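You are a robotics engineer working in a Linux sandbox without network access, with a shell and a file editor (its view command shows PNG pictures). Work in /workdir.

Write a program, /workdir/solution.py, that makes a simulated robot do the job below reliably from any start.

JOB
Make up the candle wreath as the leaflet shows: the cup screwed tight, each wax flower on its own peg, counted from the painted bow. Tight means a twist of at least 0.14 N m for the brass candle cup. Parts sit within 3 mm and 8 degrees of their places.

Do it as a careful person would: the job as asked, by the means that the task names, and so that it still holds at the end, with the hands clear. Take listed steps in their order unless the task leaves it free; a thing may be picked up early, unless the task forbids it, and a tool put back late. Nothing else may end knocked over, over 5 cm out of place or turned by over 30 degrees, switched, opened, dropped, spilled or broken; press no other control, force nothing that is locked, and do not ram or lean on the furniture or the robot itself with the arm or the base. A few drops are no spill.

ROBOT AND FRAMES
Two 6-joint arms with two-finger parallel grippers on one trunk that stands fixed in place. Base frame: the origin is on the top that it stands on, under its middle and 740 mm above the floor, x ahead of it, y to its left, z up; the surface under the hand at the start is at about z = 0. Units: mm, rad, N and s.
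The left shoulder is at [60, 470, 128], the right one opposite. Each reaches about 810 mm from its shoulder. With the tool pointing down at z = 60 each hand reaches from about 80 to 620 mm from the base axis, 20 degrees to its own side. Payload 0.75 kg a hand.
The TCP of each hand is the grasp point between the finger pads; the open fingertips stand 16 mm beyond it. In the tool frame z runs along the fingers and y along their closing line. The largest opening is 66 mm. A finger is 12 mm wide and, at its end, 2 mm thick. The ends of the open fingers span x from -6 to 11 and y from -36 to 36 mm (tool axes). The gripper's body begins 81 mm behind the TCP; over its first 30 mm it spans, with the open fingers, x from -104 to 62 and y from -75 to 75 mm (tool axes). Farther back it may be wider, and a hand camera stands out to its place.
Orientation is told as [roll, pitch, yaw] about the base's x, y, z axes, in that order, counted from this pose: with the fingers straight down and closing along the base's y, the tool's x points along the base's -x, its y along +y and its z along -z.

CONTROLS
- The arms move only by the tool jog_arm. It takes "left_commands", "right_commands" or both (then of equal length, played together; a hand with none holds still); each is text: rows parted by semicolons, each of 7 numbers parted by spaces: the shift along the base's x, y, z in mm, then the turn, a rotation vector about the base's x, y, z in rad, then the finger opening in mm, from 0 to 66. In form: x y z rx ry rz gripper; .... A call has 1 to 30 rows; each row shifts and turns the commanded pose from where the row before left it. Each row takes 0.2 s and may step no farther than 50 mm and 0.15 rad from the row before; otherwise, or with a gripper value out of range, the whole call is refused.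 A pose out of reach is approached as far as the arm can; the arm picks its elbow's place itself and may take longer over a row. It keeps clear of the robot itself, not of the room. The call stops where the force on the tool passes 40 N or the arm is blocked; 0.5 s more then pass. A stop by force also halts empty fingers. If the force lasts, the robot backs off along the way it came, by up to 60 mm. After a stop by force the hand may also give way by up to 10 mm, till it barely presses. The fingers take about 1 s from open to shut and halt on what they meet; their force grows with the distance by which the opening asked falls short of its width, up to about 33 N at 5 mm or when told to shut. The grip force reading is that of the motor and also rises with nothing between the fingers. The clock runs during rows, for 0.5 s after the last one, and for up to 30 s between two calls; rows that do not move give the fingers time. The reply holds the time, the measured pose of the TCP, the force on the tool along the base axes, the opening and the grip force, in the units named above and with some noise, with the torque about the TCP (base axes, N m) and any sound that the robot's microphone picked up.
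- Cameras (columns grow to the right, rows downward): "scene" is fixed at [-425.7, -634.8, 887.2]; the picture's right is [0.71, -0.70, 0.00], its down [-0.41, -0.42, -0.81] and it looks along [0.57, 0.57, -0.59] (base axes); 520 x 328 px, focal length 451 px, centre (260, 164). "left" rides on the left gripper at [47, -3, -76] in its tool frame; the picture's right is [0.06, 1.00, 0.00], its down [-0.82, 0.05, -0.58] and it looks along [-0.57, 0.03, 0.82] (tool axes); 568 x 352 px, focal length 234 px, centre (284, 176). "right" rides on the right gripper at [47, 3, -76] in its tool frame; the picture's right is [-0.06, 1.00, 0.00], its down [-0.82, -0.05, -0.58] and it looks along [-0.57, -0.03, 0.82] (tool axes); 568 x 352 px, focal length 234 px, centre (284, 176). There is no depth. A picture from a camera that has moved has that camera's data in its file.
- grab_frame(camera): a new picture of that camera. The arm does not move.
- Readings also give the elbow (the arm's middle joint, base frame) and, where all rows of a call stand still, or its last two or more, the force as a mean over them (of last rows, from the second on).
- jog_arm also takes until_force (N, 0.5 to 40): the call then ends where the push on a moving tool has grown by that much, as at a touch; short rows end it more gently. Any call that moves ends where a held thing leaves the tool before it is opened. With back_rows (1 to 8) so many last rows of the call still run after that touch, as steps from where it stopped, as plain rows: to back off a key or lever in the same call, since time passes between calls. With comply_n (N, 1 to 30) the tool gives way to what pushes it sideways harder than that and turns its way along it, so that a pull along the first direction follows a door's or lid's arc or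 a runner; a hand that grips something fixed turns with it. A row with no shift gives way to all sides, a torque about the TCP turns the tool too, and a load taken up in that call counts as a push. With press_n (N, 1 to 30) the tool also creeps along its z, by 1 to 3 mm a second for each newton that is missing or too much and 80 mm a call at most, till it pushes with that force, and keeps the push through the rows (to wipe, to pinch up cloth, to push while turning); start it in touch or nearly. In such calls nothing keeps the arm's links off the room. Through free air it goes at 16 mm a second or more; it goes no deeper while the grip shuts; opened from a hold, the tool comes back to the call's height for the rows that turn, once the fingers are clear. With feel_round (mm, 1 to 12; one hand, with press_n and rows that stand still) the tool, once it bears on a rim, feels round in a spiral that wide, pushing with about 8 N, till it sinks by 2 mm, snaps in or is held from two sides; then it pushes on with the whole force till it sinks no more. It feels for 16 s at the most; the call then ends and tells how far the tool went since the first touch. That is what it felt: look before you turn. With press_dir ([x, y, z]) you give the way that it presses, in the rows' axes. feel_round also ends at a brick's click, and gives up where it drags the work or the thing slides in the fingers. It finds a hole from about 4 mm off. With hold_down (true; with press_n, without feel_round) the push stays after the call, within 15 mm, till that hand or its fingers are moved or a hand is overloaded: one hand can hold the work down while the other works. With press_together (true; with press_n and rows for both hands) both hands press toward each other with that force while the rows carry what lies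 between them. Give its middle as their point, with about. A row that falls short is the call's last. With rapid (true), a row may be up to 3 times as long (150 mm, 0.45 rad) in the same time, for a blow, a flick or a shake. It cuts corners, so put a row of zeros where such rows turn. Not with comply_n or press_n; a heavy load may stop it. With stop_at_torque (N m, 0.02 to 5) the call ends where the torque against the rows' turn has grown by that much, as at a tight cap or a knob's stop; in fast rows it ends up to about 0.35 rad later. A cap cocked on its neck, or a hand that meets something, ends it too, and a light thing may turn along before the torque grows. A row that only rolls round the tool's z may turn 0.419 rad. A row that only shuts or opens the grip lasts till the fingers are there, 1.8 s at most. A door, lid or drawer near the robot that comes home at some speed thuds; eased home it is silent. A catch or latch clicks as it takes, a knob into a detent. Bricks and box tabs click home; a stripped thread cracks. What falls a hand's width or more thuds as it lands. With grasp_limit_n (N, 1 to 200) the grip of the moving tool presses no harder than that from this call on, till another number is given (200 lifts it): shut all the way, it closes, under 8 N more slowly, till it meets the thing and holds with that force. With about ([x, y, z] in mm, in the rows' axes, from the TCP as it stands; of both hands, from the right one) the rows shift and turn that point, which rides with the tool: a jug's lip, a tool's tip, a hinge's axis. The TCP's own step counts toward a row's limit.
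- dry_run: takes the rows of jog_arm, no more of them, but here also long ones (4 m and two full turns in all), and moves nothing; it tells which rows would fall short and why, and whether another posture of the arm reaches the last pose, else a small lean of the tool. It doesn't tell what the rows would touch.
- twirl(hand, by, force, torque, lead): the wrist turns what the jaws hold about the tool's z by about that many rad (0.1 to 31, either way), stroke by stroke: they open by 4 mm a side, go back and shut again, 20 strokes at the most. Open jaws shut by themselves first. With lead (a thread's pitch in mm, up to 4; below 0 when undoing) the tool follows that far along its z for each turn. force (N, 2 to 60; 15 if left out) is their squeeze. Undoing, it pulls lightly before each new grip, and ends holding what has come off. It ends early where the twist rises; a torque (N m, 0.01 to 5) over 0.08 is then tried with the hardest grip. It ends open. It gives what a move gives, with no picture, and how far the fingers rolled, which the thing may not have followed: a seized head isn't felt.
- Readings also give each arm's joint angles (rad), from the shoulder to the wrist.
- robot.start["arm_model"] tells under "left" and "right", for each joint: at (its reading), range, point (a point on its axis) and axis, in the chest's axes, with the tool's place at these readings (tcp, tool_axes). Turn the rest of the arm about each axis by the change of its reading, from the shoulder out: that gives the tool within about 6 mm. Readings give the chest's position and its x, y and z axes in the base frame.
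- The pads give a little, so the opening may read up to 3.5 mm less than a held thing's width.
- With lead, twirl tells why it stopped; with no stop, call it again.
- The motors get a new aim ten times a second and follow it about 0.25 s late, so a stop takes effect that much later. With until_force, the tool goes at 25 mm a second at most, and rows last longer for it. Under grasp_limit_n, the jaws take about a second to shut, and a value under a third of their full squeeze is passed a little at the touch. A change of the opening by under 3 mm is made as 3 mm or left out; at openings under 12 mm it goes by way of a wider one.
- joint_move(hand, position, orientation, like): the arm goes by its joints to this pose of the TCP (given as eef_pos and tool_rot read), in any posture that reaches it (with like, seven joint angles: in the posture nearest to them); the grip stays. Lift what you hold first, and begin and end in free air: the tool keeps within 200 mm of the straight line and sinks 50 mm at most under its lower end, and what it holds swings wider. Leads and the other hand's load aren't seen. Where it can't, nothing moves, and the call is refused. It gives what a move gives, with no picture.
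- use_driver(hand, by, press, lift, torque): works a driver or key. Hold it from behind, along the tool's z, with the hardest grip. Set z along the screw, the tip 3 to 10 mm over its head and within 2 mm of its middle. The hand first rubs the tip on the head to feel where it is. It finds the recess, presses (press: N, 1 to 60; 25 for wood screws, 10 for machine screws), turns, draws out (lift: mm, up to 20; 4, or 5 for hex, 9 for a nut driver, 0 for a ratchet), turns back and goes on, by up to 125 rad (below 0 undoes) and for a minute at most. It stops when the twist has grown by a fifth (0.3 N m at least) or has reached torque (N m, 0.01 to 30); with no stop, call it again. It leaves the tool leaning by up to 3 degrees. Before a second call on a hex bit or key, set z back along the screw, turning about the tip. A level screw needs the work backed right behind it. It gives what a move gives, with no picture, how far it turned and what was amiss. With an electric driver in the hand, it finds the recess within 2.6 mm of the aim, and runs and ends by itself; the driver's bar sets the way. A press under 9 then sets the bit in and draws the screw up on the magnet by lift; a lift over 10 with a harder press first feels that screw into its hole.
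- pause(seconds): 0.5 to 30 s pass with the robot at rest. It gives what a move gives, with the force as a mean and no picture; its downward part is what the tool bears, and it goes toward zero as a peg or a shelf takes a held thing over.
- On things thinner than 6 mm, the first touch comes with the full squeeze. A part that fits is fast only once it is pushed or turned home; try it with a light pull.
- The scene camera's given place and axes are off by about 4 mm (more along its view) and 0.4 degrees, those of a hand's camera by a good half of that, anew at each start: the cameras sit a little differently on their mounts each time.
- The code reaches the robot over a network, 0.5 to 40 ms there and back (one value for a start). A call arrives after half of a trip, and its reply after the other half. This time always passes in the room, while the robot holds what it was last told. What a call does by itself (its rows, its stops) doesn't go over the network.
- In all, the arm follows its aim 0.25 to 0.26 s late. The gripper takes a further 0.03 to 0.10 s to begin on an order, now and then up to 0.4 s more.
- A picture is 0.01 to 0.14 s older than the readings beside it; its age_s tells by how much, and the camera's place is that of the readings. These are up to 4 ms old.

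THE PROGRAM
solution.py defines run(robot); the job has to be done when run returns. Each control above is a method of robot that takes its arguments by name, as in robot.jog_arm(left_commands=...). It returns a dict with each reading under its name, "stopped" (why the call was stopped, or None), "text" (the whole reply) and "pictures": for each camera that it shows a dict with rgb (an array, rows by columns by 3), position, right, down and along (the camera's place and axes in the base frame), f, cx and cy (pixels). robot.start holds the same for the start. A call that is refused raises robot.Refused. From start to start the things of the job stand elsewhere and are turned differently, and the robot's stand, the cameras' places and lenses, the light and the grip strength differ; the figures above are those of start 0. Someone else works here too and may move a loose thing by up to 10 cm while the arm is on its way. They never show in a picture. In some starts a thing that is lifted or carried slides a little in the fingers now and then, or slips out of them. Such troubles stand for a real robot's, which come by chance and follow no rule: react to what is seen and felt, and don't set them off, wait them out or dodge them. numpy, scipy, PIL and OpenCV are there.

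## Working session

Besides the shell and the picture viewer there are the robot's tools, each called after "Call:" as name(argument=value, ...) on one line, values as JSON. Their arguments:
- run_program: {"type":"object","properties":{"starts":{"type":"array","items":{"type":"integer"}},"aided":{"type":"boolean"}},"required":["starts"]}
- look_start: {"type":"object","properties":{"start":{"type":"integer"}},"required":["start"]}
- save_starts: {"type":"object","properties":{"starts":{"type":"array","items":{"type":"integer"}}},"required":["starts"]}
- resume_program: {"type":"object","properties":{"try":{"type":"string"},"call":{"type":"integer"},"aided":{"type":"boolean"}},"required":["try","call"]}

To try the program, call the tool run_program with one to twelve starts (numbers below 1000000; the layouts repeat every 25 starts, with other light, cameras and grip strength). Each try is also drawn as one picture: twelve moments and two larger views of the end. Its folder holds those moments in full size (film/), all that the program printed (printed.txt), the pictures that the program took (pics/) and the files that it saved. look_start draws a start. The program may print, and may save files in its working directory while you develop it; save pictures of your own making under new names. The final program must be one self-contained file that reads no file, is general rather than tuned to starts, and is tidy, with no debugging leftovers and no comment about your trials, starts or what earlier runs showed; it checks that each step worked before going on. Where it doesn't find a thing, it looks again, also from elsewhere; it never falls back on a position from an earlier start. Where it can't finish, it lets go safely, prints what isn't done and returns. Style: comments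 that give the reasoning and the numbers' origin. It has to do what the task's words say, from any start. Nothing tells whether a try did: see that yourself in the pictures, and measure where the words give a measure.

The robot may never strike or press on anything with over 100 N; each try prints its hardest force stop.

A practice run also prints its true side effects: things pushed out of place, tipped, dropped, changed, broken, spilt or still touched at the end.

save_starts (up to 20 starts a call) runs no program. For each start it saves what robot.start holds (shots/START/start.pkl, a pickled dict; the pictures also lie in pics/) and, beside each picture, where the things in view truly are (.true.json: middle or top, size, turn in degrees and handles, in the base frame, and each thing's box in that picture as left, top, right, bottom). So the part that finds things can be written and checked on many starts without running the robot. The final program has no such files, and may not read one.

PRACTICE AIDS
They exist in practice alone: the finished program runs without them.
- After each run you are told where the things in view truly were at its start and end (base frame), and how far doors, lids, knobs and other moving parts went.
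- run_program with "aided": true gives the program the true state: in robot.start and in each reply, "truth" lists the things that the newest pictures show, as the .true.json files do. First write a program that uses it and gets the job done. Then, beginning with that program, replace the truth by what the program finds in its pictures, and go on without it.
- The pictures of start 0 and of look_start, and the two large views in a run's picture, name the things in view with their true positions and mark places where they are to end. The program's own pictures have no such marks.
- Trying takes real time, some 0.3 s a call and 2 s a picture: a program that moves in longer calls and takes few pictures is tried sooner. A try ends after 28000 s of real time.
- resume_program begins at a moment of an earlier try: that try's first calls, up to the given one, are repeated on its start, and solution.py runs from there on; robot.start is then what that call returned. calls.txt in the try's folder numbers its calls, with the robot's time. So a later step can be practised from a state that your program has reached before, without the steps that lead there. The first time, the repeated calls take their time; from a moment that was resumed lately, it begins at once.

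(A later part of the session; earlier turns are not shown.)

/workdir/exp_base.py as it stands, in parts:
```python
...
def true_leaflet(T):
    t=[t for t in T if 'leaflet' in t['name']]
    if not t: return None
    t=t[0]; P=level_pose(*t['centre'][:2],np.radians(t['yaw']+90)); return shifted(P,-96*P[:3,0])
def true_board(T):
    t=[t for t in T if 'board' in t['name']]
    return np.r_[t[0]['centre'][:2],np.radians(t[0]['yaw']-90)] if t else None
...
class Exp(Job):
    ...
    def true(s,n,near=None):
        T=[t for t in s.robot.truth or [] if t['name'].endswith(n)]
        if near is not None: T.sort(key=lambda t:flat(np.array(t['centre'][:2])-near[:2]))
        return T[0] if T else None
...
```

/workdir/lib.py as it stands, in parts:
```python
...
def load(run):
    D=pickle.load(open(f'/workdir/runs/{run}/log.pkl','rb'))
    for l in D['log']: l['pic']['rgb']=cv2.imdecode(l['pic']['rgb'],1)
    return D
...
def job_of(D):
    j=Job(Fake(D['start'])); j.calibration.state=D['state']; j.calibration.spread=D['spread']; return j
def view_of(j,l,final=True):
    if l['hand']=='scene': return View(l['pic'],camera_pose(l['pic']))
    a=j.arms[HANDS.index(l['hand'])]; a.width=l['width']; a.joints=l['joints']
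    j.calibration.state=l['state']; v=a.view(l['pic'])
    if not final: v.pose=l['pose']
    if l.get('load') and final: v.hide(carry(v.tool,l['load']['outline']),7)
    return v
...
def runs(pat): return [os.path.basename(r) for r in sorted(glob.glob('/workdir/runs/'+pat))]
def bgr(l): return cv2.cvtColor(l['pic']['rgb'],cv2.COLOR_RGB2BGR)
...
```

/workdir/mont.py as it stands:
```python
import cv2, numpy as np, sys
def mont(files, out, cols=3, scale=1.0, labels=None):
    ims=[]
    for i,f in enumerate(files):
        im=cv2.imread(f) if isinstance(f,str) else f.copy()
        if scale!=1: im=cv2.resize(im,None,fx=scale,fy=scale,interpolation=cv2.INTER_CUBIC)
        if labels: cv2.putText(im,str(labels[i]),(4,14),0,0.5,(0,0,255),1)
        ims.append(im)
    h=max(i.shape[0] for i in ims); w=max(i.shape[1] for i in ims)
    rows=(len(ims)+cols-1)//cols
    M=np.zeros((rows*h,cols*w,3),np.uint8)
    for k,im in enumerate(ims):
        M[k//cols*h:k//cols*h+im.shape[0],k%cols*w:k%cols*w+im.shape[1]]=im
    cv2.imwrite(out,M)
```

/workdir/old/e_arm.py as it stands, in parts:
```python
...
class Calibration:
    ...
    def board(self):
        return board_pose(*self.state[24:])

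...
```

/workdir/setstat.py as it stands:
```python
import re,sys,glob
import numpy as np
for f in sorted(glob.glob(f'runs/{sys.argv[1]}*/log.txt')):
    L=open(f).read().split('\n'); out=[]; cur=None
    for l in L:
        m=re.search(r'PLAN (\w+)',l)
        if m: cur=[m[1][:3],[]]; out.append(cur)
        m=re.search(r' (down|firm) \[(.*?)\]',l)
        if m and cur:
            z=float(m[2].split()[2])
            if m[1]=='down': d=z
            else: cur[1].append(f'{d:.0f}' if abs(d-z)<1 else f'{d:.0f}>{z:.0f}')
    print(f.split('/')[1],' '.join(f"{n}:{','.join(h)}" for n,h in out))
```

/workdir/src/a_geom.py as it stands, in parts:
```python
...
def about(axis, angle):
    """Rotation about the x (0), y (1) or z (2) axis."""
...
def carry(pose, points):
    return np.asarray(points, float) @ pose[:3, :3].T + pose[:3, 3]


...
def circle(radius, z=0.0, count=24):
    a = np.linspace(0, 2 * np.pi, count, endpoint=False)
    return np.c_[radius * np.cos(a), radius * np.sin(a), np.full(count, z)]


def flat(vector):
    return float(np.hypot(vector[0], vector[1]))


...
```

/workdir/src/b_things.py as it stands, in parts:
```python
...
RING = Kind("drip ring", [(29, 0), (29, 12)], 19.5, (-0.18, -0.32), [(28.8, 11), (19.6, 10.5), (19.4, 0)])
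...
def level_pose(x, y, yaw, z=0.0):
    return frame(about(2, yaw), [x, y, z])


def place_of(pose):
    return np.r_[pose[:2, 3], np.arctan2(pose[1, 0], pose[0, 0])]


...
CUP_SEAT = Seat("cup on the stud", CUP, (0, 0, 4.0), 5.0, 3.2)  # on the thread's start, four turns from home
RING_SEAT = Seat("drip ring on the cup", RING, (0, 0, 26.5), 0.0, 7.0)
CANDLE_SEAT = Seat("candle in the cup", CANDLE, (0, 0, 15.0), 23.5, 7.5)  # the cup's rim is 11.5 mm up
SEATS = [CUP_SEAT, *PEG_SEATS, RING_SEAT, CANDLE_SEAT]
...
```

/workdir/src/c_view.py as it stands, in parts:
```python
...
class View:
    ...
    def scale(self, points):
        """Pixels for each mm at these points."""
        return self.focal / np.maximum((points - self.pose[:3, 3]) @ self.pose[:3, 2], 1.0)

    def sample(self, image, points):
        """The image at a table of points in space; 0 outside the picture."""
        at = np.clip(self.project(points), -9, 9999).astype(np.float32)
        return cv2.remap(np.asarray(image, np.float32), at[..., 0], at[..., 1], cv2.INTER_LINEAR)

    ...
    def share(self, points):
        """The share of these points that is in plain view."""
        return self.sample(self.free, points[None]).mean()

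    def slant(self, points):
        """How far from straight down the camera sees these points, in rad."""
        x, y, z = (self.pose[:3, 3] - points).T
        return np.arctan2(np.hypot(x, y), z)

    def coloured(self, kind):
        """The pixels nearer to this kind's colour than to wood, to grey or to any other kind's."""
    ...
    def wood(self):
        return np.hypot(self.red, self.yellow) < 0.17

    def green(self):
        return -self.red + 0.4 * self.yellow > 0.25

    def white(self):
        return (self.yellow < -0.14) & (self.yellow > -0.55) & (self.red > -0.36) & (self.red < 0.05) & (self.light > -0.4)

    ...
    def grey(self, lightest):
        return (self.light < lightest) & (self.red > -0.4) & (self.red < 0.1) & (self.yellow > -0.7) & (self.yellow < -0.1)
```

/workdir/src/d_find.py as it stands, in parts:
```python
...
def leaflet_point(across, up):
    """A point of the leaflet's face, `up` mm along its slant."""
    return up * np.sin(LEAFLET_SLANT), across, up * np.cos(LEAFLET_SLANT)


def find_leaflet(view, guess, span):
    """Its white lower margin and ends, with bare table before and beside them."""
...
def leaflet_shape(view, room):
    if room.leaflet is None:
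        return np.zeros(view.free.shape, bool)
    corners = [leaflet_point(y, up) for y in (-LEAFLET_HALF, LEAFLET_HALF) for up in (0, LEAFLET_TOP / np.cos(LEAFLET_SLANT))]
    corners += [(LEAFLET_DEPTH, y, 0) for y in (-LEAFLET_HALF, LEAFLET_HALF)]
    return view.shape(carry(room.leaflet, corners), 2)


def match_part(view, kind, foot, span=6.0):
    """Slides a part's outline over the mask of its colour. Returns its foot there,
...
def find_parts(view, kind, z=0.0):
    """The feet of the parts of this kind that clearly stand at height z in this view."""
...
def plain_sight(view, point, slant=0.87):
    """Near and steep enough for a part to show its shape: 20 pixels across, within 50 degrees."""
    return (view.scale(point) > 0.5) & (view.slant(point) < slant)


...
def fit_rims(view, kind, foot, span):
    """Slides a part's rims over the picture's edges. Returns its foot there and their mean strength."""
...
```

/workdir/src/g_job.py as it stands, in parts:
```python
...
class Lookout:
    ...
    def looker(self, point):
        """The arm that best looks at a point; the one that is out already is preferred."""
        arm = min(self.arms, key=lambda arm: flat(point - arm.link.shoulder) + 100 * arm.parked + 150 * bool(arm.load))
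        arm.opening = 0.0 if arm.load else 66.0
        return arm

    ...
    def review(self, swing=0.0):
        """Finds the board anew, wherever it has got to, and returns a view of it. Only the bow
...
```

Call:
run_program(starts=[200,201,202,203,205,206,207,215,219,220], aided=true)

```text
start 200: the program ran to its end; ended at 2468 s after 1370 calls; force stops 0; side effects: none; picture: runs/034_start200/film.png
truly, at the start (base frame, mm): wreath board middle [354.0, 106.0, 15.0], turned -179.0 degrees; wreath rose middle [205.0, 11.0, 20.0], turned -162.0 degrees; wreath succulent middle [291.0, -203.0, 15.0], turned 44.0 degrees; wreath peony middle [296.0, -44.0, 16.0], turned 154.0 degrees; wreath daisy middle [210.0, 518.0, 10.0], turned -37.0 degrees; wreath succulent middle [418.0, 292.0, 15.0], turned 100.0 degrees; wreath rose middle [332.0, -272.0, 20.0], turned -70.0 degrees; wreath blossom middle [358.0, 291.0, 12.0], turned 71.0 degrees; wreath succulent middle [188.0, -96.0, 15.0], turned -13.0 degrees; wreath peony middle [358.0, 421.0, 16.0], turned 23.0 degrees; pillar candle middle [379.0, -194.0, 39.0], turned 146.0 degrees; china drip ring middle [532.0, 320.0, 6.0], turned -78.0 degrees; brass candle cup middle [174.0, 176.0, 13.0], turned -23.0 degrees; candle wreath leaflet middle [579.0, 53.0, 133.0], turned -91.0 degrees; tall upright middle [415.0, -487.0, 107.0], turned -90.0 degrees; short upright middle [365.0, -487.0, 65.0], turned -90.0 degrees
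truly, at the end (base frame, mm): wreath board middle [354.0, 105.0, 15.0], turned -179.0 degrees; wreath rose middle [400.0, 43.0, 40.0], turned -48.0 degrees; wreath succulent middle [280.0, 126.0, 35.0], turned 103.0 degrees; wreath peony middle [282.0, 79.0, 36.0], turned 159.0 degrees; wreath daisy middle [310.0, 42.0, 30.0], turned -102.0 degrees; wreath succulent middle [355.0, 28.0, 35.0], turned 141.0 degrees; wreath rose middle [306.0, 165.0, 40.0], turned -32.0 degrees; wreath blossom middle [427.0, 81.0, 32.0], turned -24.0 degrees; wreath succulent middle [428.0, 128.0, 35.0], turned 105.0 degrees; wreath peony middle [401.0, 166.0, 36.0], turned -8.0 degrees; pillar candle middle [379.0, -194.0, 39.0], turned 146.0 degrees; china drip ring middle [532.0, 320.0, 6.0], turned -78.0 degrees; brass candle cup middle [354.0, 105.0, 33.0], turned 150.0 degrees; tall upright middle [415.0, -487.0, 107.0], turned -90.0 degrees; short upright middle [365.0, -487.0, 65.0], turned -90.0 degrees; tall upright middle [415.0, -543.0, 107.0], turned -90.0 degrees
drip ring on the cup: no drip ring is in sight
drip ring on the cup: no drip ring is in sight
drip ring on the cup: no drip ring is in sight
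drip ring on the cup: no drip ring is in sight
drip ring on the cup: no drip ring is in sight
drip ring on the cup: no drip ring is in sight
drip ring on the cup: no drip ring is in sight
drip ring on the cup: no drip ring is in sight
Traceback (most recent call last):
  File "solution.py", line 1621, in run
    try: experiment(x)
         ~~~~~~~~~~^^^
  File "solution.py", line 1634, in experiment
    if AIDED: verdict(x)
              ^^^^^^^
NameError: name 'verdict' is not defined

start 201: the program ran to its end; ended at 902 s after 693 calls; force stops 0; side effects: none; picture: runs/034_start201/film.png
truly, at the start (base frame, mm): wreath board middle [272.0, 52.0, 15.0], turned -98.0 degrees; wreath rose middle [320.0, 316.0, 20.0], turned 145.0 degrees; wreath succulent middle [34.0, -188.0, 15.0], turned -150.0 degrees; wreath peony middle [345.0, -358.0, 16.0], turned 94.0 degrees; wreath daisy middle [356.0, 226.0, 10.0], turned 39.0 degrees; wreath rose middle [260.0, -200.0, 20.0], turned 79.0 degrees; wreath blossom middle [72.0, 148.0, 12.0], turned -50.0 degrees; wreath succulent middle [114.0, 83.0, 15.0], turned 107.0 degrees; wreath peony middle [236.0, 253.0, 16.0], turned 69.0 degrees; pillar candle middle [167.0, -127.0, 39.0], turned -8.0 degrees; china drip ring middle [423.0, 435.0, 6.0], turned 177.0 degrees; brass candle cup middle [343.0, -131.0, 13.0], turned 13.0 degrees; candle wreath leaflet middle [529.0, 135.0, 133.0], turned -97.0 degrees; tall upright middle [365.0, -537.0, 107.0], turned -90.0 degrees; short upright middle [315.0, -537.0, 65.0], turned -90.0 degrees; tall upright middle [365.0, -593.0, 107.0], turned -90.0 degrees
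truly, at the end (base frame, mm): wreath board middle [273.0, 54.0, 15.0], turned -99.0 degrees; wreath rose middle [342.0, 88.0, 40.0], turned 122.0 degrees; wreath succulent middle [239.0, -15.0, 35.0], turned 137.0 degrees; wreath peony middle [286.0, -23.0, 36.0], turned 136.0 degrees; wreath daisy middle [328.0, -1.0, 30.0], turned -80.0 degrees; wreath succulent middle [263.0, 130.0, 35.0], turned 171.0 degrees; wreath rose middle [206.0, 17.0, 40.0], turned 138.0 degrees; wreath blossom middle [309.0, 122.0, 32.0], turned -19.0 degrees; wreath succulent middle [349.0, 41.0, 35.0], turned 69.0 degrees; wreath peony middle [221.0, 110.0, 36.0], turned 111.0 degrees; pillar candle middle [273.0, 54.0, 73.0], turned -162.0 degrees; china drip ring middle [274.0, 54.0, 52.0], turned 121.0 degrees; brass candle cup middle [273.0, 54.0, 33.0], turned 176.0 degrees; candle wreath leaflet middle [529.0, 135.0, 133.0], turned -97.0 degrees
Traceback (most recent call last):
  File "solution.py", line 1621, in run
    try: experiment(x)
         ~~~~~~~~~~^^^
  File "solution.py", line 1634, in experiment
    if AIDED: verdict(x)
              ^^^^^^^
NameError: name 'verdict' is not defined

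start 202: the program ran to its end; ended at 1072 s after 810 calls; force stops 0; side effects: none; picture: runs/034_start202/film.png
truly, at the start (base frame, mm): wreath board middle [298.0, 253.0, 15.0], turned -2.0 degrees; wreath rose middle [449.0, 496.0, 20.0], turned -128.0 degrees; wreath succulent middle [508.0, -5.0, 15.0], turned 29.0 degrees; wreath peony middle [363.0, -139.0, 16.0], turned -25.0 degrees; wreath daisy middle [470.0, 425.0, 10.0], turned -6.0 degrees; wreath succulent middle [154.0, 625.0, 15.0], turned -98.0 degrees; wreath rose middle [295.0, 2.0, 20.0], turned 37.0 degrees; wreath blossom middle [306.0, 654.0, 12.0], turned 172.0 degrees; wreath succulent middle [470.0, 126.0, 15.0], turned -167.0 degrees; wreath peony middle [243.0, 486.0, 16.0], turned 163.0 degrees; pillar candle middle [234.0, -73.0, 39.0], turned 45.0 degrees; china drip ring middle [380.0, 595.0, 6.0], turned 74.0 degrees; brass candle cup middle [195.0, 27.0, 13.0], turned -27.0 degrees; tall upright middle [465.0, -393.0, 107.0], turned -90.0 degrees; short upright middle [415.0, -393.0, 65.0], turned -90.0 degrees; tall upright middle [465.0, -337.0, 107.0], turned -90.0 degrees
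truly, at the end (base frame, mm): wreath board middle [298.0, 253.0, 15.0], turned -2.0 degrees; wreath rose middle [343.0, 190.0, 40.0], turned -174.0 degrees; wreath succulent middle [301.0, 329.0, 35.0], turned 85.0 degrees; wreath peony middle [248.0, 193.0, 36.0], turned 37.0 degrees; wreath daisy middle [345.0, 314.0, 30.0], turned -28.0 degrees; wreath succulent middle [371.0, 228.0, 35.0], turned 98.0 degrees; wreath rose middle [255.0, 317.0, 40.0], turned 74.0 degrees; wreath blossom middle [226.0, 280.0, 32.0], turned 75.0 degrees; wreath succulent middle [223.0, 233.0, 35.0], turned 102.0 degrees; wreath peony middle [371.0, 275.0, 36.0], turned 97.0 degrees; pillar candle middle [298.0, 252.0, 73.0], turned -138.0 degrees; china drip ring middle [298.0, 252.0, 52.0], turned 11.0 degrees; short upright middle [415.0, -393.0, 65.0], turned -90.0 degrees; tall upright middle [465.0, -393.0, 107.0], turned -90.0 degrees; header sign middle [290.0, -350.0, 31.0], turned -90.0 degrees; short upright middle [415.0, -337.0, 65.0], turned -90.0 degrees
Traceback (most recent call last):
  File "solution.py", line 1621, in run
    try: experiment(x)
         ~~~~~~~~~~^^^
  File "solution.py", line 1634, in experiment
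    if AIDED: verdict(x)
              ^^^^^^^
NameError: name 'verdict' is not defined

start 203: the program ran to its end; ended at 1069 s after 796 calls; force stops 0; side effects: none; picture: runs/034_start203/film.png
truly, at the start (base frame, mm): wreath board middle [406.0, 179.0, 15.0], turned -82.0 degrees; wreath rose middle [463.0, 348.0, 20.0], turned 32.0 degrees; wreath succulent middle [365.0, -196.0, 15.0], turned 57.0 degrees; wreath peony middle [251.0, -120.0, 16.0], turned 38.0 degrees; wreath daisy middle [221.0, 383.0, 10.0], turned -179.0 degrees; wreath succulent middle [362.0, 355.0, 15.0], turned -26.0 degrees; wreath rose middle [414.0, -18.0, 20.0], turned -142.0 degrees; wreath blossom middle [361.0, 516.0, 12.0], turned -54.0 degrees; wreath succulent middle [259.0, -27.0, 15.0], turned -24.0 degrees; wreath peony middle [205.0, 183.0, 16.0], turned 153.0 degrees; pillar candle middle [243.0, -234.0, 39.0], turned 179.0 degrees; china drip ring middle [566.0, 411.0, 6.0], turned -155.0 degrees; brass candle cup middle [124.0, 70.0, 13.0], turned 24.0 degrees; candle wreath leaflet middle [661.0, 103.0, 133.0], turned -92.0 degrees; tall upright middle [465.0, -437.0, 107.0], turned -90.0 degrees; short upright middle [415.0, -437.0, 65.0], turned -90.0 degrees
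truly, at the end (base frame, mm): wreath board middle [407.0, 178.0, 15.0], turned -82.0 degrees; wreath rose middle [463.0, 230.0, 40.0], turned 18.0 degrees; wreath succulent middle [375.0, 248.0, 35.0], turned 150.0 degrees; wreath peony middle [340.0, 216.0, 36.0], turned 109.0 degrees; wreath daisy middle [475.0, 143.0, 30.0], turned -126.0 degrees; wreath succulent middle [483.0, 188.0, 35.0], turned -66.0 degrees; wreath rose middle [354.0, 122.0, 40.0], turned -138.0 degrees; wreath blossom middle [422.0, 253.0, 32.0], turned -93.0 degrees; wreath succulent middle [395.0, 102.0, 35.0], turned -45.0 degrees; wreath peony middle [442.0, 110.0, 36.0], turned -129.0 degrees; pillar candle middle [407.0, 178.0, 73.0], turned -104.0 degrees; china drip ring middle [406.0, 178.0, 52.0], turned 172.0 degrees; tall upright middle [465.0, -437.0, 107.0], turned -90.0 degrees; header sign middle [290.0, -450.0, 31.0], turned -90.0 degrees; short upright middle [415.0, -437.0, 65.0], turned -90.0 degrees; tall upright middle [465.0, -493.0, 107.0], turned -90.0 degrees
Traceback (most recent call last):
  File "solution.py", line 1621, in run
    try: experiment(x)
         ~~~~~~~~~~^^^
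  File "solution.py", line 1634, in experiment
    if AIDED: verdict(x)
              ^^^^^^^
NameError: name 'verdict' is not defined

start 205: the program ran to its end; ended at 857 s after 658 calls; force stops 0; side effects: none; picture: runs/034_start205/film.png
truly, at the start (base frame, mm): wreath board middle [333.0, 35.0, 15.0], turned -93.0 degrees; wreath rose middle [329.0, 224.0, 20.0], turned -42.0 degrees; wreath succulent middle [484.0, -8.0, 15.0], turned -100.0 degrees; wreath peony middle [417.0, -238.0, 16.0], turned 5.0 degrees; wreath daisy middle [566.0, 352.0, 10.0], turned -66.0 degrees; wreath succulent middle [156.0, 301.0, 15.0], turned 11.0 degrees; wreath rose middle [66.0, -75.0, 20.0], turned 163.0 degrees; wreath blossom middle [485.0, 126.0, 12.0], turned -50.0 degrees; wreath succulent middle [353.0, -158.0, 15.0], turned 15.0 degrees; wreath peony middle [253.0, 201.0, 16.0], turned -169.0 degrees; pillar candle middle [444.0, -167.0, 39.0], turned 9.0 degrees; china drip ring middle [302.0, 346.0, 6.0], turned 81.0 degrees; brass candle cup middle [456.0, -334.0, 13.0], turned -51.0 degrees; candle wreath leaflet middle [647.0, 61.0, 133.0], turned -90.0 degrees; tall upright middle [465.0, -537.0, 107.0], turned -90.0 degrees; short upright middle [415.0, -537.0, 65.0], turned -90.0 degrees
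truly, at the end (base frame, mm): wreath board middle [335.0, 36.0, 15.0], turned -97.0 degrees; wreath rose middle [403.0, 72.0, 40.0], turned -112.0 degrees; wreath succulent middle [323.0, 111.0, 35.0], turned -77.0 degrees; wreath peony middle [351.0, -40.0, 36.0], turned -36.0 degrees; wreath daisy middle [392.0, -16.0, 30.0], turned -34.0 degrees; wreath succulent middle [412.0, 26.0, 35.0], turned -97.0 degrees; wreath rose middle [269.0, -4.0, 40.0], turned 140.0 degrees; wreath blossom middle [369.0, 105.0, 32.0], turned -152.0 degrees; wreath succulent middle [305.0, -35.0, 35.0], turned -53.0 degrees; wreath peony middle [281.0, 90.0, 36.0], turned -124.0 degrees; pillar candle middle [335.0, 36.0, 73.0], turned -55.0 degrees; china drip ring middle [336.0, 36.0, 52.0], turned 107.0 degrees; brass candle cup middle [335.0, 36.0, 33.0], turned 135.0 degrees; candle wreath leaflet middle [647.0, 61.0, 133.0], turned -90.0 degrees
Traceback (most recent call last):
  File "solution.py", line 1621, in run
    try: experiment(x)
         ~~~~~~~~~~^^^
  File "solution.py", line 1634, in experiment
    if AIDED: verdict(x)
              ^^^^^^^
NameError: name 'verdict' is not defined

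start 206: the program ran to its end; ended at 985 s after 737 calls; force stops 0; side effects: none; picture: runs/034_start206/film.png
truly, at the start (base frame, mm): wreath board middle [277.0, -28.0, 15.0], turned 79.0 degrees; wreath rose middle [40.0, 136.0, 20.0], turned -56.0 degrees; wreath succulent middle [286.0, -397.0, 15.0], turned -113.0 degrees; wreath peony middle [41.0, -255.0, 16.0], turned 158.0 degrees; wreath daisy middle [226.0, 310.0, 10.0], turned -94.0 degrees; wreath succulent middle [135.0, 280.0, 15.0], turned -66.0 degrees; wreath rose middle [444.0, -70.0, 20.0], turned -71.0 degrees; wreath blossom middle [214.0, 206.0, 12.0], turned 116.0 degrees; wreath succulent middle [439.0, -207.0, 15.0], turned -112.0 degrees; wreath peony middle [435.0, 344.0, 16.0], turned -122.0 degrees; pillar candle middle [336.0, -255.0, 39.0], turned -165.0 degrees; china drip ring middle [344.0, 212.0, 6.0], turned 85.0 degrees; brass candle cup middle [127.0, -224.0, 13.0], turned -170.0 degrees; candle wreath leaflet middle [590.0, -33.0, 133.0], turned -91.0 degrees; tall upright middle [415.0, -587.0, 107.0], turned -90.0 degrees
truly, at the end (base frame, mm): wreath board middle [279.0, -28.0, 15.0], turned 79.0 degrees; wreath rose middle [348.0, 6.0, 40.0], turned 59.0 degrees; wreath succulent middle [315.0, 40.0, 35.0], turned 167.0 degrees; wreath peony middle [329.0, -86.0, 36.0], turned 116.0 degrees; wreath daisy middle [226.0, 28.0, 30.0], turned -143.0 degrees; wreath succulent middle [285.0, -104.0, 35.0], turned -79.0 degrees; wreath rose middle [209.0, -60.0, 40.0], turned -136.0 degrees; wreath blossom middle [240.0, -95.0, 32.0], turned 178.0 degrees; wreath succulent middle [203.0, -13.0, 35.0], turned -85.0 degrees; wreath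 peony middle [269.0, 49.0, 36.0], turned -103.0 degrees; pillar candle middle [279.0, -29.0, 73.0], turned -139.0 degrees; china drip ring middle [279.0, -29.0, 52.0], turned 62.0 degrees; brass candle cup middle [279.0, -28.0, 33.0], turned -27.0 degrees; candle wreath leaflet middle [590.0, -33.0, 133.0], turned -91.0 degrees
Traceback (most recent call last):
  File "solution.py", line 1621, in run
    try: experiment(x)
         ~~~~~~~~~~^^^
  File "solution.py", line 1634, in experiment
    if AIDED: verdict(x)
              ^^^^^^^
NameError: name 'verdict' is not defined

start 207: the program ran to its end; ended at 959 s after 717 calls; force stops 0; side effects: none; picture: runs/034_start207/film.png
truly, at the start (base frame, mm): wreath board middle [308.0, 8.0, 15.0], turned -88.0 degrees; wreath rose middle [147.0, 35.0, 20.0], turned -126.0 degrees; wreath succulent middle [348.0, -237.0, 15.0], turned 86.0 degrees; wreath peony middle [247.0, -161.0, 16.0], turned 34.0 degrees; wreath daisy middle [235.0, 215.0, 10.0], turned -41.0 degrees; wreath succulent middle [351.0, 160.0, 15.0], turned 49.0 degrees; wreath rose middle [77.0, -158.0, 20.0], turned 20.0 degrees; wreath blossom middle [107.0, 115.0, 12.0], turned -2.0 degrees; wreath succulent middle [208.0, -268.0, 15.0], turned 149.0 degrees; wreath peony middle [127.0, 310.0, 16.0], turned -68.0 degrees; pillar candle middle [464.0, 51.0, 39.0], turned -28.0 degrees; china drip ring middle [510.0, 382.0, 6.0], turned 122.0 degrees; brass candle cup middle [464.0, -291.0, 13.0], turned -164.0 degrees; candle wreath leaflet middle [607.0, -40.0, 133.0], turned -89.0 degrees; tall upright middle [415.0, -587.0, 107.0], turned -90.0 degrees; short upright middle [365.0, -587.0, 65.0], turned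 -90.0 degrees
truly, at the end (base frame, mm): wreath board middle [309.0, 7.0, 15.0], turned -89.0 degrees; wreath rose middle [371.0, 53.0, 40.0], turned -153.0 degrees; wreath succulent middle [289.0, -68.0, 35.0], turned 28.0 degrees; wreath peony middle [336.0, -65.0, 36.0], turned 31.0 degrees; wreath daisy middle [373.0, -36.0, 30.0], turned 104.0 degrees; wreath succulent middle [386.0, 9.0, 35.0], turned 172.0 degrees; wreath rose middle [249.0, -41.0, 40.0], turned -2.0 degrees; wreath blossom middle [333.0, 80.0, 32.0], turned 23.0 degrees; wreath succulent middle [286.0, 81.0, 35.0], turned -49.0 degrees; wreath peony middle [248.0, 53.0, 36.0], turned -5.0 degrees; pillar candle middle [309.0, 7.0, 73.0], turned -162.0 degrees; china drip ring middle [310.0, 7.0, 52.0], turned 144.0 degrees; tall upright middle [415.0, -587.0, 107.0], turned -90.0 degrees; short upright middle [365.0, -587.0, 65.0], turned -90.0 degrees; tall upright middle [415.0, -643.0, 107.0], turned -90.0 degrees; header sign middle [240.0, -600.0, 31.0], turned -90.0 degrees
Traceback (most recent call last):
  File "solution.py", line 1621, in run
    try: experiment(x)
         ~~~~~~~~~~^^^
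  File "solution.py", line 1634, in experiment
    if AIDED: verdict(x)
              ^^^^^^^
NameError: name 'verdict' is not defined

start 215: the program ran to its end; ended at 924 s after 697 calls; force stops 0; side effects: none; picture: runs/034_start215/film.png
truly, at the start (base frame, mm): wreath board middle [387.0, 48.0, 15.0], turned -84.0 degrees; wreath rose middle [431.0, 233.0, 20.0], turned -90.0 degrees; wreath succulent middle [405.0, -144.0, 15.0], turned -3.0 degrees; wreath peony middle [121.0, -183.0, 16.0], turned -14.0 degrees; wreath daisy middle [567.0, 285.0, 10.0], turned -57.0 degrees; wreath succulent middle [257.0, 267.0, 15.0], turned -117.0 degrees; wreath rose middle [228.0, -16.0, 20.0], turned 81.0 degrees; wreath blossom middle [167.0, 202.0, 12.0], turned -172.0 degrees; wreath succulent middle [105.0, -52.0, 15.0], turned -18.0 degrees; wreath peony middle [391.0, 394.0, 16.0], turned -103.0 degrees; pillar candle middle [281.0, -336.0, 39.0], turned 96.0 degrees; china drip ring middle [205.0, 64.0, 6.0], turned -20.0 degrees; brass candle cup middle [474.0, -121.0, 13.0], turned -147.0 degrees; candle wreath leaflet middle [655.0, 6.0, 133.0], turned -90.0 degrees
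truly, at the end (base frame, mm): wreath board middle [387.0, 48.0, 15.0], turned -84.0 degrees; wreath rose middle [446.0, 98.0, 40.0], turned -101.0 degrees; wreath succulent middle [373.0, -28.0, 35.0], turned 121.0 degrees; wreath peony middle [420.0, -22.0, 36.0], turned 102.0 degrees; wreath daisy middle [454.0, 9.0, 30.0], turned -86.0 degrees; wreath succulent middle [464.0, 56.0, 35.0], turned 31.0 degrees; wreath rose middle [332.0, -6.0, 40.0], turned 153.0 degrees; wreath blossom middle [405.0, 123.0, 32.0], turned -150.0 degrees; wreath succulent middle [358.0, 119.0, 35.0], turned -11.0 degrees; wreath peony middle [322.0, 88.0, 36.0], turned 156.0 degrees; pillar candle middle [388.0, 48.0, 73.0], turned -31.0 degrees; china drip ring middle [388.0, 47.0, 52.0], turned 91.0 degrees; brass candle cup middle [387.0, 48.0, 33.0], turned 74.0 degrees; candle wreath leaflet middle [655.0, 6.0, 133.0], turned -90.0 degrees
peony on peg 9: the peony isn't where it was
Traceback (most recent call last):
  File "solution.py", line 1621, in run
    try: experiment(x)
         ~~~~~~~~~~^^^
  File "solution.py", line 1634, in experiment
    if AIDED: verdict(x)
              ^^^^^^^
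NameError: name 'verdict' is not defined

start 219: the program ran to its end; ended at 923 s after 719 calls; force stops 0; side effects: none; picture: runs/034_start219/film.png
truly, at the start (base frame, mm): wreath board middle [281.0, 37.0, 15.0], turned 5.0 degrees; wreath rose middle [122.0, 108.0, 20.0], turned 41.0 degrees; wreath succulent middle [319.0, -409.0, 15.0], turned 119.0 degrees; wreath peony middle [109.0, -229.0, 16.0], turned -59.0 degrees; wreath daisy middle [270.0, 319.0, 10.0], turned 115.0 degrees; wreath succulent middle [103.0, 282.0, 15.0], turned -157.0 degrees; wreath rose middle [313.0, -231.0, 20.0], turned -85.0 degrees; wreath blossom middle [457.0, 165.0, 12.0], turned 40.0 degrees; wreath peony middle [342.0, 196.0, 16.0], turned -177.0 degrees; pillar candle middle [311.0, -143.0, 39.0], turned -74.0 degrees; brass candle cup middle [236.0, -405.0, 13.0], turned 6.0 degrees; tall upright middle [415.0, -587.0, 107.0], turned -90.0 degrees; candle wreath leaflet middle [609.0, -11.0, 133.0], turned -90.0 degrees; short upright middle [365.0, -587.0, 65.0], turned -90.0 degrees; tall upright middle [415.0, -643.0, 107.0], turned -90.0 degrees; short upright middle [365.0, -643.0, 65.0], turned -90.0 degrees
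truly, at the end (base frame, mm): wreath board middle [281.0, 38.0, 15.0], turned 5.0 degrees; wreath rose middle [231.0, 96.0, 40.0], turned -12.0 degrees; wreath succulent middle [356.0, 23.0, 35.0], turned 15.0 degrees; wreath peony middle [239.0, -26.0, 36.0], turned -41.0 degrees; wreath daisy middle [320.0, 104.0, 30.0], turned 98.0 degrees; wreath succulent middle [274.0, 114.0, 35.0], turned -114.0 degrees; wreath rose middle [333.0, -18.0, 40.0], turned -70.0 degrees; wreath blossom middle [206.0, 57.0, 32.0], turned 7.0 degrees; wreath succulent middle [209.0, 10.0, 35.0], turned -23.0 degrees; wreath peony middle [351.0, 69.0, 36.0], turned 175.0 degrees; pillar candle middle [281.0, 37.0, 73.0], turned 163.0 degrees; china drip ring middle [281.0, 37.0, 52.0], turned 41.0 degrees; brass candle cup middle [281.0, 38.0, 33.0], turned -153.0 degrees; candle wreath leaflet middle [609.0, -11.0, 133.0], turned -90.0 degrees
Traceback (most recent call last):
  File "solution.py", line 1621, in run
    try: experiment(x)
         ~~~~~~~~~~^^^
  File "solution.py", line 1634, in experiment
    if AIDED: verdict(x)
              ^^^^^^^
NameError: name 'verdict' is not defined

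start 220: the program ran to its end; ended at 1069 s after 788 calls; force stops 0; side effects: none; picture: runs/034_start220/film.png
truly, at the start (base frame, mm): wreath board middle [381.0, 92.0, 15.0], turned 94.0 degrees; wreath rose middle [142.0, 302.0, 20.0], turned -25.0 degrees; wreath succulent middle [186.0, 127.0, 15.0], turned -58.0 degrees; wreath peony middle [271.0, -74.0, 16.0], turned -163.0 degrees; wreath daisy middle [593.0, 305.0, 10.0], turned -59.0 degrees; wreath succulent middle [310.0, 253.0, 15.0], turned 27.0 degrees; wreath rose middle [133.0, -285.0, 20.0], turned -78.0 degrees; wreath blossom middle [376.0, 301.0, 12.0], turned -152.0 degrees; wreath succulent middle [362.0, -140.0, 15.0], turned -114.0 degrees; wreath peony middle [393.0, 376.0, 16.0], turned 26.0 degrees; pillar candle middle [434.0, -198.0, 39.0], turned 154.0 degrees; china drip ring middle [290.0, 373.0, 6.0], turned -164.0 degrees; brass candle cup middle [456.0, -123.0, 13.0], turned -38.0 degrees; candle wreath leaflet middle [643.0, 15.0, 133.0], turned -89.0 degrees
truly, at the end (base frame, mm): wreath board middle [381.0, 92.0, 15.0], turned 94.0 degrees; wreath rose middle [437.0, 143.0, 40.0], turned 56.0 degrees; wreath succulent middle [408.0, 20.0, 35.0], turned -154.0 degrees; wreath peony middle [351.0, 162.0, 36.0], turned 64.0 degrees; wreath daisy middle [315.0, 131.0, 30.0], turned 159.0 degrees; wreath succulent middle [304.0, 86.0, 35.0], turned 11.0 degrees; wreath rose middle [321.0, 42.0, 40.0], turned 143.0 degrees; wreath blossom middle [361.0, 17.0, 32.0], turned -102.0 degrees; wreath succulent middle [397.0, 166.0, 35.0], turned -40.0 degrees; wreath peony middle [445.0, 48.0, 36.0], turned 126.0 degrees; pillar candle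 middle [381.0, 91.0, 73.0], turned -101.0 degrees; china drip ring middle [382.0, 92.0, 52.0], turned 169.0 degrees; header sign middle [290.0, -550.0, 31.0], turned -90.0 degrees; candle wreath leaflet middle [643.0, 15.0, 133.0], turned -89.0 degrees; sign rest middle [290.0, -550.0, 8.0], turned -90.0 degrees; short upright middle [415.0, -593.0, 65.0], turned -90.0 degrees
candle in the cup: stopped in row 11 (right hand): the held thing left the tool; the commanded pose is now the measured one
Traceback (most recent call last):
  File "solution.py", line 1621, in run
    try: experiment(x)
         ~~~~~~~~~~^^^
  File "solution.py", line 1634, in experiment
    if AIDED: verdict(x)
              ^^^^^^^
NameError: name 'verdict' is not defined
```

```bash
cd /workdir; cat >> exp_base.py <<'E'
def verdict(x):
    a=x.looker(x.room.board[:3,3]); x.review(); T=x.robot.truth; b=true_board(T); out=[]
    for seat in SEATS:
        f=carry(level_pose(*b,20),seat.place); t=x.true(seat.kind.name,f)
        if t is None: out.append((99,99,99,seat.name)); continue
        z={CUP_SEAT:20,RING_SEAT:46,CANDLE_SEAT:34.5}.get(seat,20)
        out.append((flat(np.array(t['centre'])-f),abs(t['foot_top_z'][0]-z),t['tilt'],seat.name))
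    m=np.max([o[:3] for o in out],0); s=f"VERDICT off {m[0]:.1f} z {m[1]:.1f} tilt {m[2]:.0f} "+str([o[3] for o in out if o[0]>2.5 or o[1]>1.5 or o[2]>4][:3])
    print(s); LOG.write(s+'\n')
E
python3 setstat.py 034; python3 t44.py 034 | grep -v "^  "; cat > t48.py <<'E'
from lib import *
D=load('034_start200'); j=job_of(D); L=D['log']; f=np.array([532,320,0.]); I=[]
tl=[true_leaflet(l['truth']) for l in L[:30] if true_leaflet(l['truth']) is not None][0]
print('leaflet true',place_of(tl),'est',place_of(L[20]['leaflet']),'board off',D['state'][24:26]-[354,106])
for i,l in enumerate(L[:100]):
    if l['hand']=='scene': continue
    v=view_of(j,l); j.room.leaflet=l['leaflet']
    if v.share(RING.outline+f)>0.8 and plain_sight(v,f):
        s0=v.share(RING.outline+f); v.free=v.free*~leaflet_shape(v,j.room)
        g,a,s=match_part(v,RING,match_part(v,RING,f,16)[0]); ground=circle(RING.radius+14)+g
        print(i,f'sc {v.scale(f):.2f} sl {v.slant(f):.2f} share {s0:.2f} {v.share(RING.outline+f):.2f} agree {a:.2f} {s:.2f} rims {fit_rims(v,RING,g,6)[1]:.2f} wood {v.sample((v.wood()|v.green())*v.free,ground[None]).mean():.2f}/{v.share(ground):.2f}',find_parts(v,RING))
        im=bgr(l).copy(); im[v.coloured(RING)&(v.free>0)]=(255,0,255); I.append(im); I.append(bgr(l))
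mont(I[:6],'v/a.png',2,0.8,labels=['']*6)
E
python3 t48.py
```

```text
034_start200 cup:-0 ros:-1 blo:-1 suc:-2 suc:5>-0 dai:-2 peo:-1 peo:-1 suc:-3 suc:-2 ros:-2 ros:1
034_start201 cup:1 dai:-2 suc:-1 peo:-3 suc:-0 ros:-0 ros:-2 blo:-0 suc:-0 peo:-1 dri:1 can:-0
034_start202 cup:1 ros:-0 suc:-1 peo:-1 peo:0 peo:-1 dai:-2 suc:-0 suc:1 blo:-4 ros:-0 dri:0 can:0
034_start203 cup:3>-1 dai:-2 peo:-0 suc:-0 suc:-1 ros:0 ros:0 blo:-2 suc:0 suc:0 peo:-0 dri:1 can:1 can:-0
034_start205 cup:-1 suc:0 dai:1 ros:0 peo:-3 ros:1 suc:-1 blo:-0 suc:1 peo:-2 dri:0 can:-1
034_start206 cup:-0 ros:5>-2 suc:-0 suc:-0 dai:-1 peo:-1 peo:-2 ros:0 suc:0 suc:-1 blo:7>1 dri:1 can:-0
034_start207 cup:0 suc:0 dai:-1 ros:-2 peo:-1 blo:-1 ros:-2 suc:-1 peo:-1 suc:1 dri:1 can:9,9,9,9,1
034_start215 cup:1 cup:-1 dai:-1 suc:-1 peo:-0 suc:-1 ros:-1 ros:1 blo:-0 peo: suc:1 peo:-1 dri:1 can:2
034_start219 cup:-0 suc:4>-1 ros:-0 peo:-1 suc:-0 peo:-1 dai:-2 blo:2 suc:3 ros:1 dri:0 can:-0
034_start220 cup:0 cup:-0 peo:-1 suc:-1 blo:0 ros:-0 ros:-1 suc:-0 suc:-1 suc:-1 dai:1 peo:-2 dri:0 can: can:-0
cup 10 with: mean -0.0 sd 0.6 range -0.9 1.0 | raw: mean -0.2 sd 1.3 range -3.5 1.5 best w 1.04 xy p50/95/max [1. 2. 2.] tilt [1. 2. 2.]
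flower 90 with: mean -0.7 sd 1.1 range -4.8 2.7 | raw: mean -0.2 sd 0.9 range -2.6 3.0 best w 0.19 xy p50/95/max [1.  1.8 2.2] tilt [1.  4.5 7. ]
drip 9 with: mean 0.7 sd 0.3 range 0.4 1.4 | raw: mean 0.0 sd 1.4 range -2.4 2.9 best w 1.16 xy p50/95/max [1.  1.4 1.4] tilt [1. 2. 2.]
candle 9 with: mean 0.7 sd 1.0 range -0.6 3.0 | raw: mean -0.7 sd 1.2 range -3.6 0.8 best w 0.62 xy p50/95/max [2.  3.  3.2] tilt [2. 3. 3.]
leaflet true [483.01  54.68  -0.02] est [481.   100.    -0.04] board off [-4.36 -0.48]
14 sc 0.50 sl 0.63 share 1.00 0.54 agree 0.93 0.55 rims 1.54 wood 0.54/0.54 []
22 sc 0.62 sl 0.34 share 1.00 0.55 agree 0.95 0.54 rims 1.63 wood 0.54/0.54 []
23 sc 0.75 sl 0.31 share 1.00 0.56 agree 0.95 0.54 rims 1.67 wood 0.54/0.54 []
43 sc 0.65 sl 0.81 share 0.92 0.30 agree 0.92 0.31 rims 0.00 wood 0.34/0.38 []
55 sc 0.65 sl 0.81 share 0.86 0.29 agree 0.98 0.31 rims 0.00 wood 0.33/0.38 []
```

```bash
cd /workdir; cat > t42.py <<'E'
from lib import *
for run in runs('028*')+runs('034*'):
    D=load(run); j=job_of(D); L=D['log']
    tl=[true_leaflet(l['truth']) for l in L[:30] if true_leaflet(l['truth']) is not None][0]; tb=true_board(L[0]['truth'])
    off=np.r_[D['state'][24:26]-tb[:2],0]; want=place_of(tl)+off
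    g=[l for l in L if l['leaflet'] is not None][0]['leaflet']; R=[]
    for i,l in enumerate(L[:12]):
        if l['hand']=='scene' or 'learn' not in l['tag']: continue
        v=view_of(j,l); p,s=find_leaflet(v,place_of(g),(48,0,0.1)); R.append((s,*((place_of(p)-want)*[1,1,57])))
    R=np.array(sorted(R,reverse=True))
    print(run,'scene',((place_of(g)-want)*[1,1,57]).round(),'used',((place_of(L[20]['leaflet'])-want)*[1,1,57]).round(),' x only',*[f'{r[0]:.2f}:{r[1:].round()}' for r in R[:1]])
E
python3 t42.py
```

```text
028_start14 scene [12.  0. -0.] used [12.  0. -0.]  x only 0.53:[2. 0. 0.]
028_start15 scene [12. -4. -0.] used [-1. -6. -0.]  x only 0.61:[ 8. -4. -1.]
028_start16 scene [-13.  -2.   1.] used [ 5. 11.  1.]  x only 0.61:[ 3. -2.  2.]
028_start17 scene [ 3. -3. -0.] used [11. 16. -1.]  x only 0.63:[14. -3.  1.]
028_start19 scene [ 5. -6. -0.] used [13. 17. -0.]  x only 0.47:[14. -6.  1.]
028_start8 scene [-20.  -2.   1.] used [ 1. -1.  2.]  x only 0.60:[-8. -2.  3.]
034_start200 scene [-12.  22.   1.] used [ 2. 46. -1.]  x only 0.64:[ 5. 22. -1.]
034_start201 scene [-11.  -4.   1.] used [ 3.  8. -0.]  x only 0.73:[-3. -4.  1.]
034_start202 scene [ 1. -3.  0.] used [ 1. -3.  0.]  x only 0.49:[-8. -3. -1.]
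034_start203 scene [-5. -3.  0.] used [ 2.  3. -1.]  x only 0.65:[ 3. -3.  1.]
034_start205 scene [ 3. -1.  0.] used [ 7. -3. -1.]  x only 0.59:[ 9. -1. -1.]
034_start206 scene [ 4. -5.  0.] used [ 4. -5.  0.]  x only 0.49:[-4. -5. -1.]
034_start207 scene [  2. -11.  -0.] used [  2. -11.  -0.]  x only 0.39:[  9. -11.   1.]
034_start215 scene [13.  4. -1.] used [ 1. -4. -1.]  x only 0.60:[10.  4. -2.]
034_start219 scene [-6. 23.  0.] used [ 6. 11. -1.]  x only 0.64:[ 3. 23. -0.]
034_start220 scene [  2. -11.  -0.] used [ 2. -4. -0.]  x only 0.58:[ 10. -11.  -0.]
```

```bash
cd /workdir; cat > t49.py <<'E'
from lib import *
import multiprocessing as mp
def joint(views,guess,span,W):
    margin = [leaflet_point(y, up) for y in np.linspace(-205, 205, 24) for up in (4, 12)]
    ends = [leaflet_point(y, up) for y in (-205,-195,195, 205) for up in np.linspace(4, 60, 4)]
    before = [(x, y, 0) for y in np.linspace(-230, 230, 24) for x in (-4, -14)]
    beside = [(x, y, 0) for y in (-226, -216, 216, 226) for x in (-4, 2, 8)]
    M=[]
    for view in views:
        paper = np.float32((2.0 * view.white() - 1) * view.free * ~view.grey(-0.5))
        table = np.float32((2.0 * view.wood() - 1) * view.free * ~view.grey(-0.5))
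        M+=[(view,np.array(p),w*e) for p,w,e in zip((margin,ends,before,beside),W,(paper,paper,table,table))]
    step, span = np.array([8,8,.05]), np.array(span, float); best = (np.array(guess, float), -np.inf)
    for _ in range(4):
        x, y, yaws = (c + s * np.arange(-round(h / s), round(h / s) + 1) for c, h, s in zip(best[0], span, step))
        some = np.array([(a, b, 0) for a in x for b in y])
        for yaw in yaws:
            score = sum(view.sample(evidence, some[:, None] + points @ about(2, yaw).T).mean(1) for view,points, evidence in M)
            if score.max() > best[1]: best = (np.r_[some[score.argmax(), :2], yaw], float(score.max()))
        span, step = step * (span > 0), step / 2
    return best
def one(run):
    D=load(run); j=job_of(D); L=D['log']
    tl=[true_leaflet(l['truth']) for l in L[:30] if true_leaflet(l['truth']) is not None][0]; tb=true_board(L[0]['truth'])
    off=np.r_[D['state'][24:26]-tb[:2],0]; want=place_of(tl)+off
    g=[l for l in L if l['leaflet'] is not None][0]['leaflet']; V=[]
    for i,l in enumerate(L[:11]):
        if l['hand']!='scene': l['state']=D['state']
        V.append(view_of(j,l))
    return run+' '+' '.join(str(((joint(v,place_of(g),(48,48,.1),W)[0]-want)*[1,1,57]).round()) for v,W in ((V[1:],(.4,.1,.3,.2)),(V,(.4,.1,.3,.2)),(V,(.25,.25,.25,.25)),(V[1:],(.25,.25,.25,.25))))
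if __name__=='__main__':
    cv2.setNumThreads(1); print('\n'.join(mp.Pool(2).map(one,runs('028*')+runs('034*'),1)))
E
time python3 t49.py
```

```text
028_start14 [1. 3. 1.] [6. 3. 2.] [4. 1. 2.] [1. 3. 1.]
028_start15 [-0.  4. -1.] [ 3.  4. -1.] [ 2.  5. -1.] [-0.  4. -1.]
028_start16 [-0. -5.  1.] [-2. -2.  1.] [-2. -2.  1.] [-1. -4.  1.]
028_start17 [-1. -0. -2.] [ 2. -2. -1.] [ 2. -2. -1.] [-1. -0. -2.]
028_start19 [ 3. 12. -1.] [ 4. -1. -1.] [ 4. -1. -1.] [ 3. 12. -1.]
028_start8 [ 1. -9.  1.] [-0. -4.  1.] [-1. -3.  1.] [ -0. -10.   2.]
034_start200 [ 1.  8. -0.] [0. 6. 0.] [0. 5. 0.] [0. 5. 0.]
034_start201 [-0. -5. -0.] [-0. -3.  0.] [-1. -4.  1.] [-0. -5.  0.]
034_start202 [ 1. 13. -1.] [ 0. -1.  1.] [ 0. -1.  1.] [ 1. 13. -1.]
034_start203 [ 0. -1.  0.] [-1. -1.  0.] [-1. -1.  0.] [ 0. -1.  0.]
034_start205 [ 1. -0.  1.] [ 3. -2.  0.] [ 3. -2.  0.] [-0. -1.  1.]
034_start206 [ 2.  0. -0.] [ 2. -7.  0.] [ 3. -1. -0.] [ -1. -12.   1.]
034_start207 [-1.  3. -2.] [ 1. -8. -1.] [-0. -6. -1.] [-1.  3. -2.]
034_start215 [-1.  2. -1.] [ 2.  8. -2.] [ 2.  8. -2.] [-1.  2. -1.]
034_start219 [ 2.  4. -1.] [ 2.  4. -0.] [ 2.  5. -1.] [ 4. 10. -1.]
034_start220 [-0.  3.  0.] [-0. -4.  0.] [-0. -4.  0.] [-0.  3.  0.]
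real	0m7.919s
user	0m13.880s
sys	0m0.985s
```

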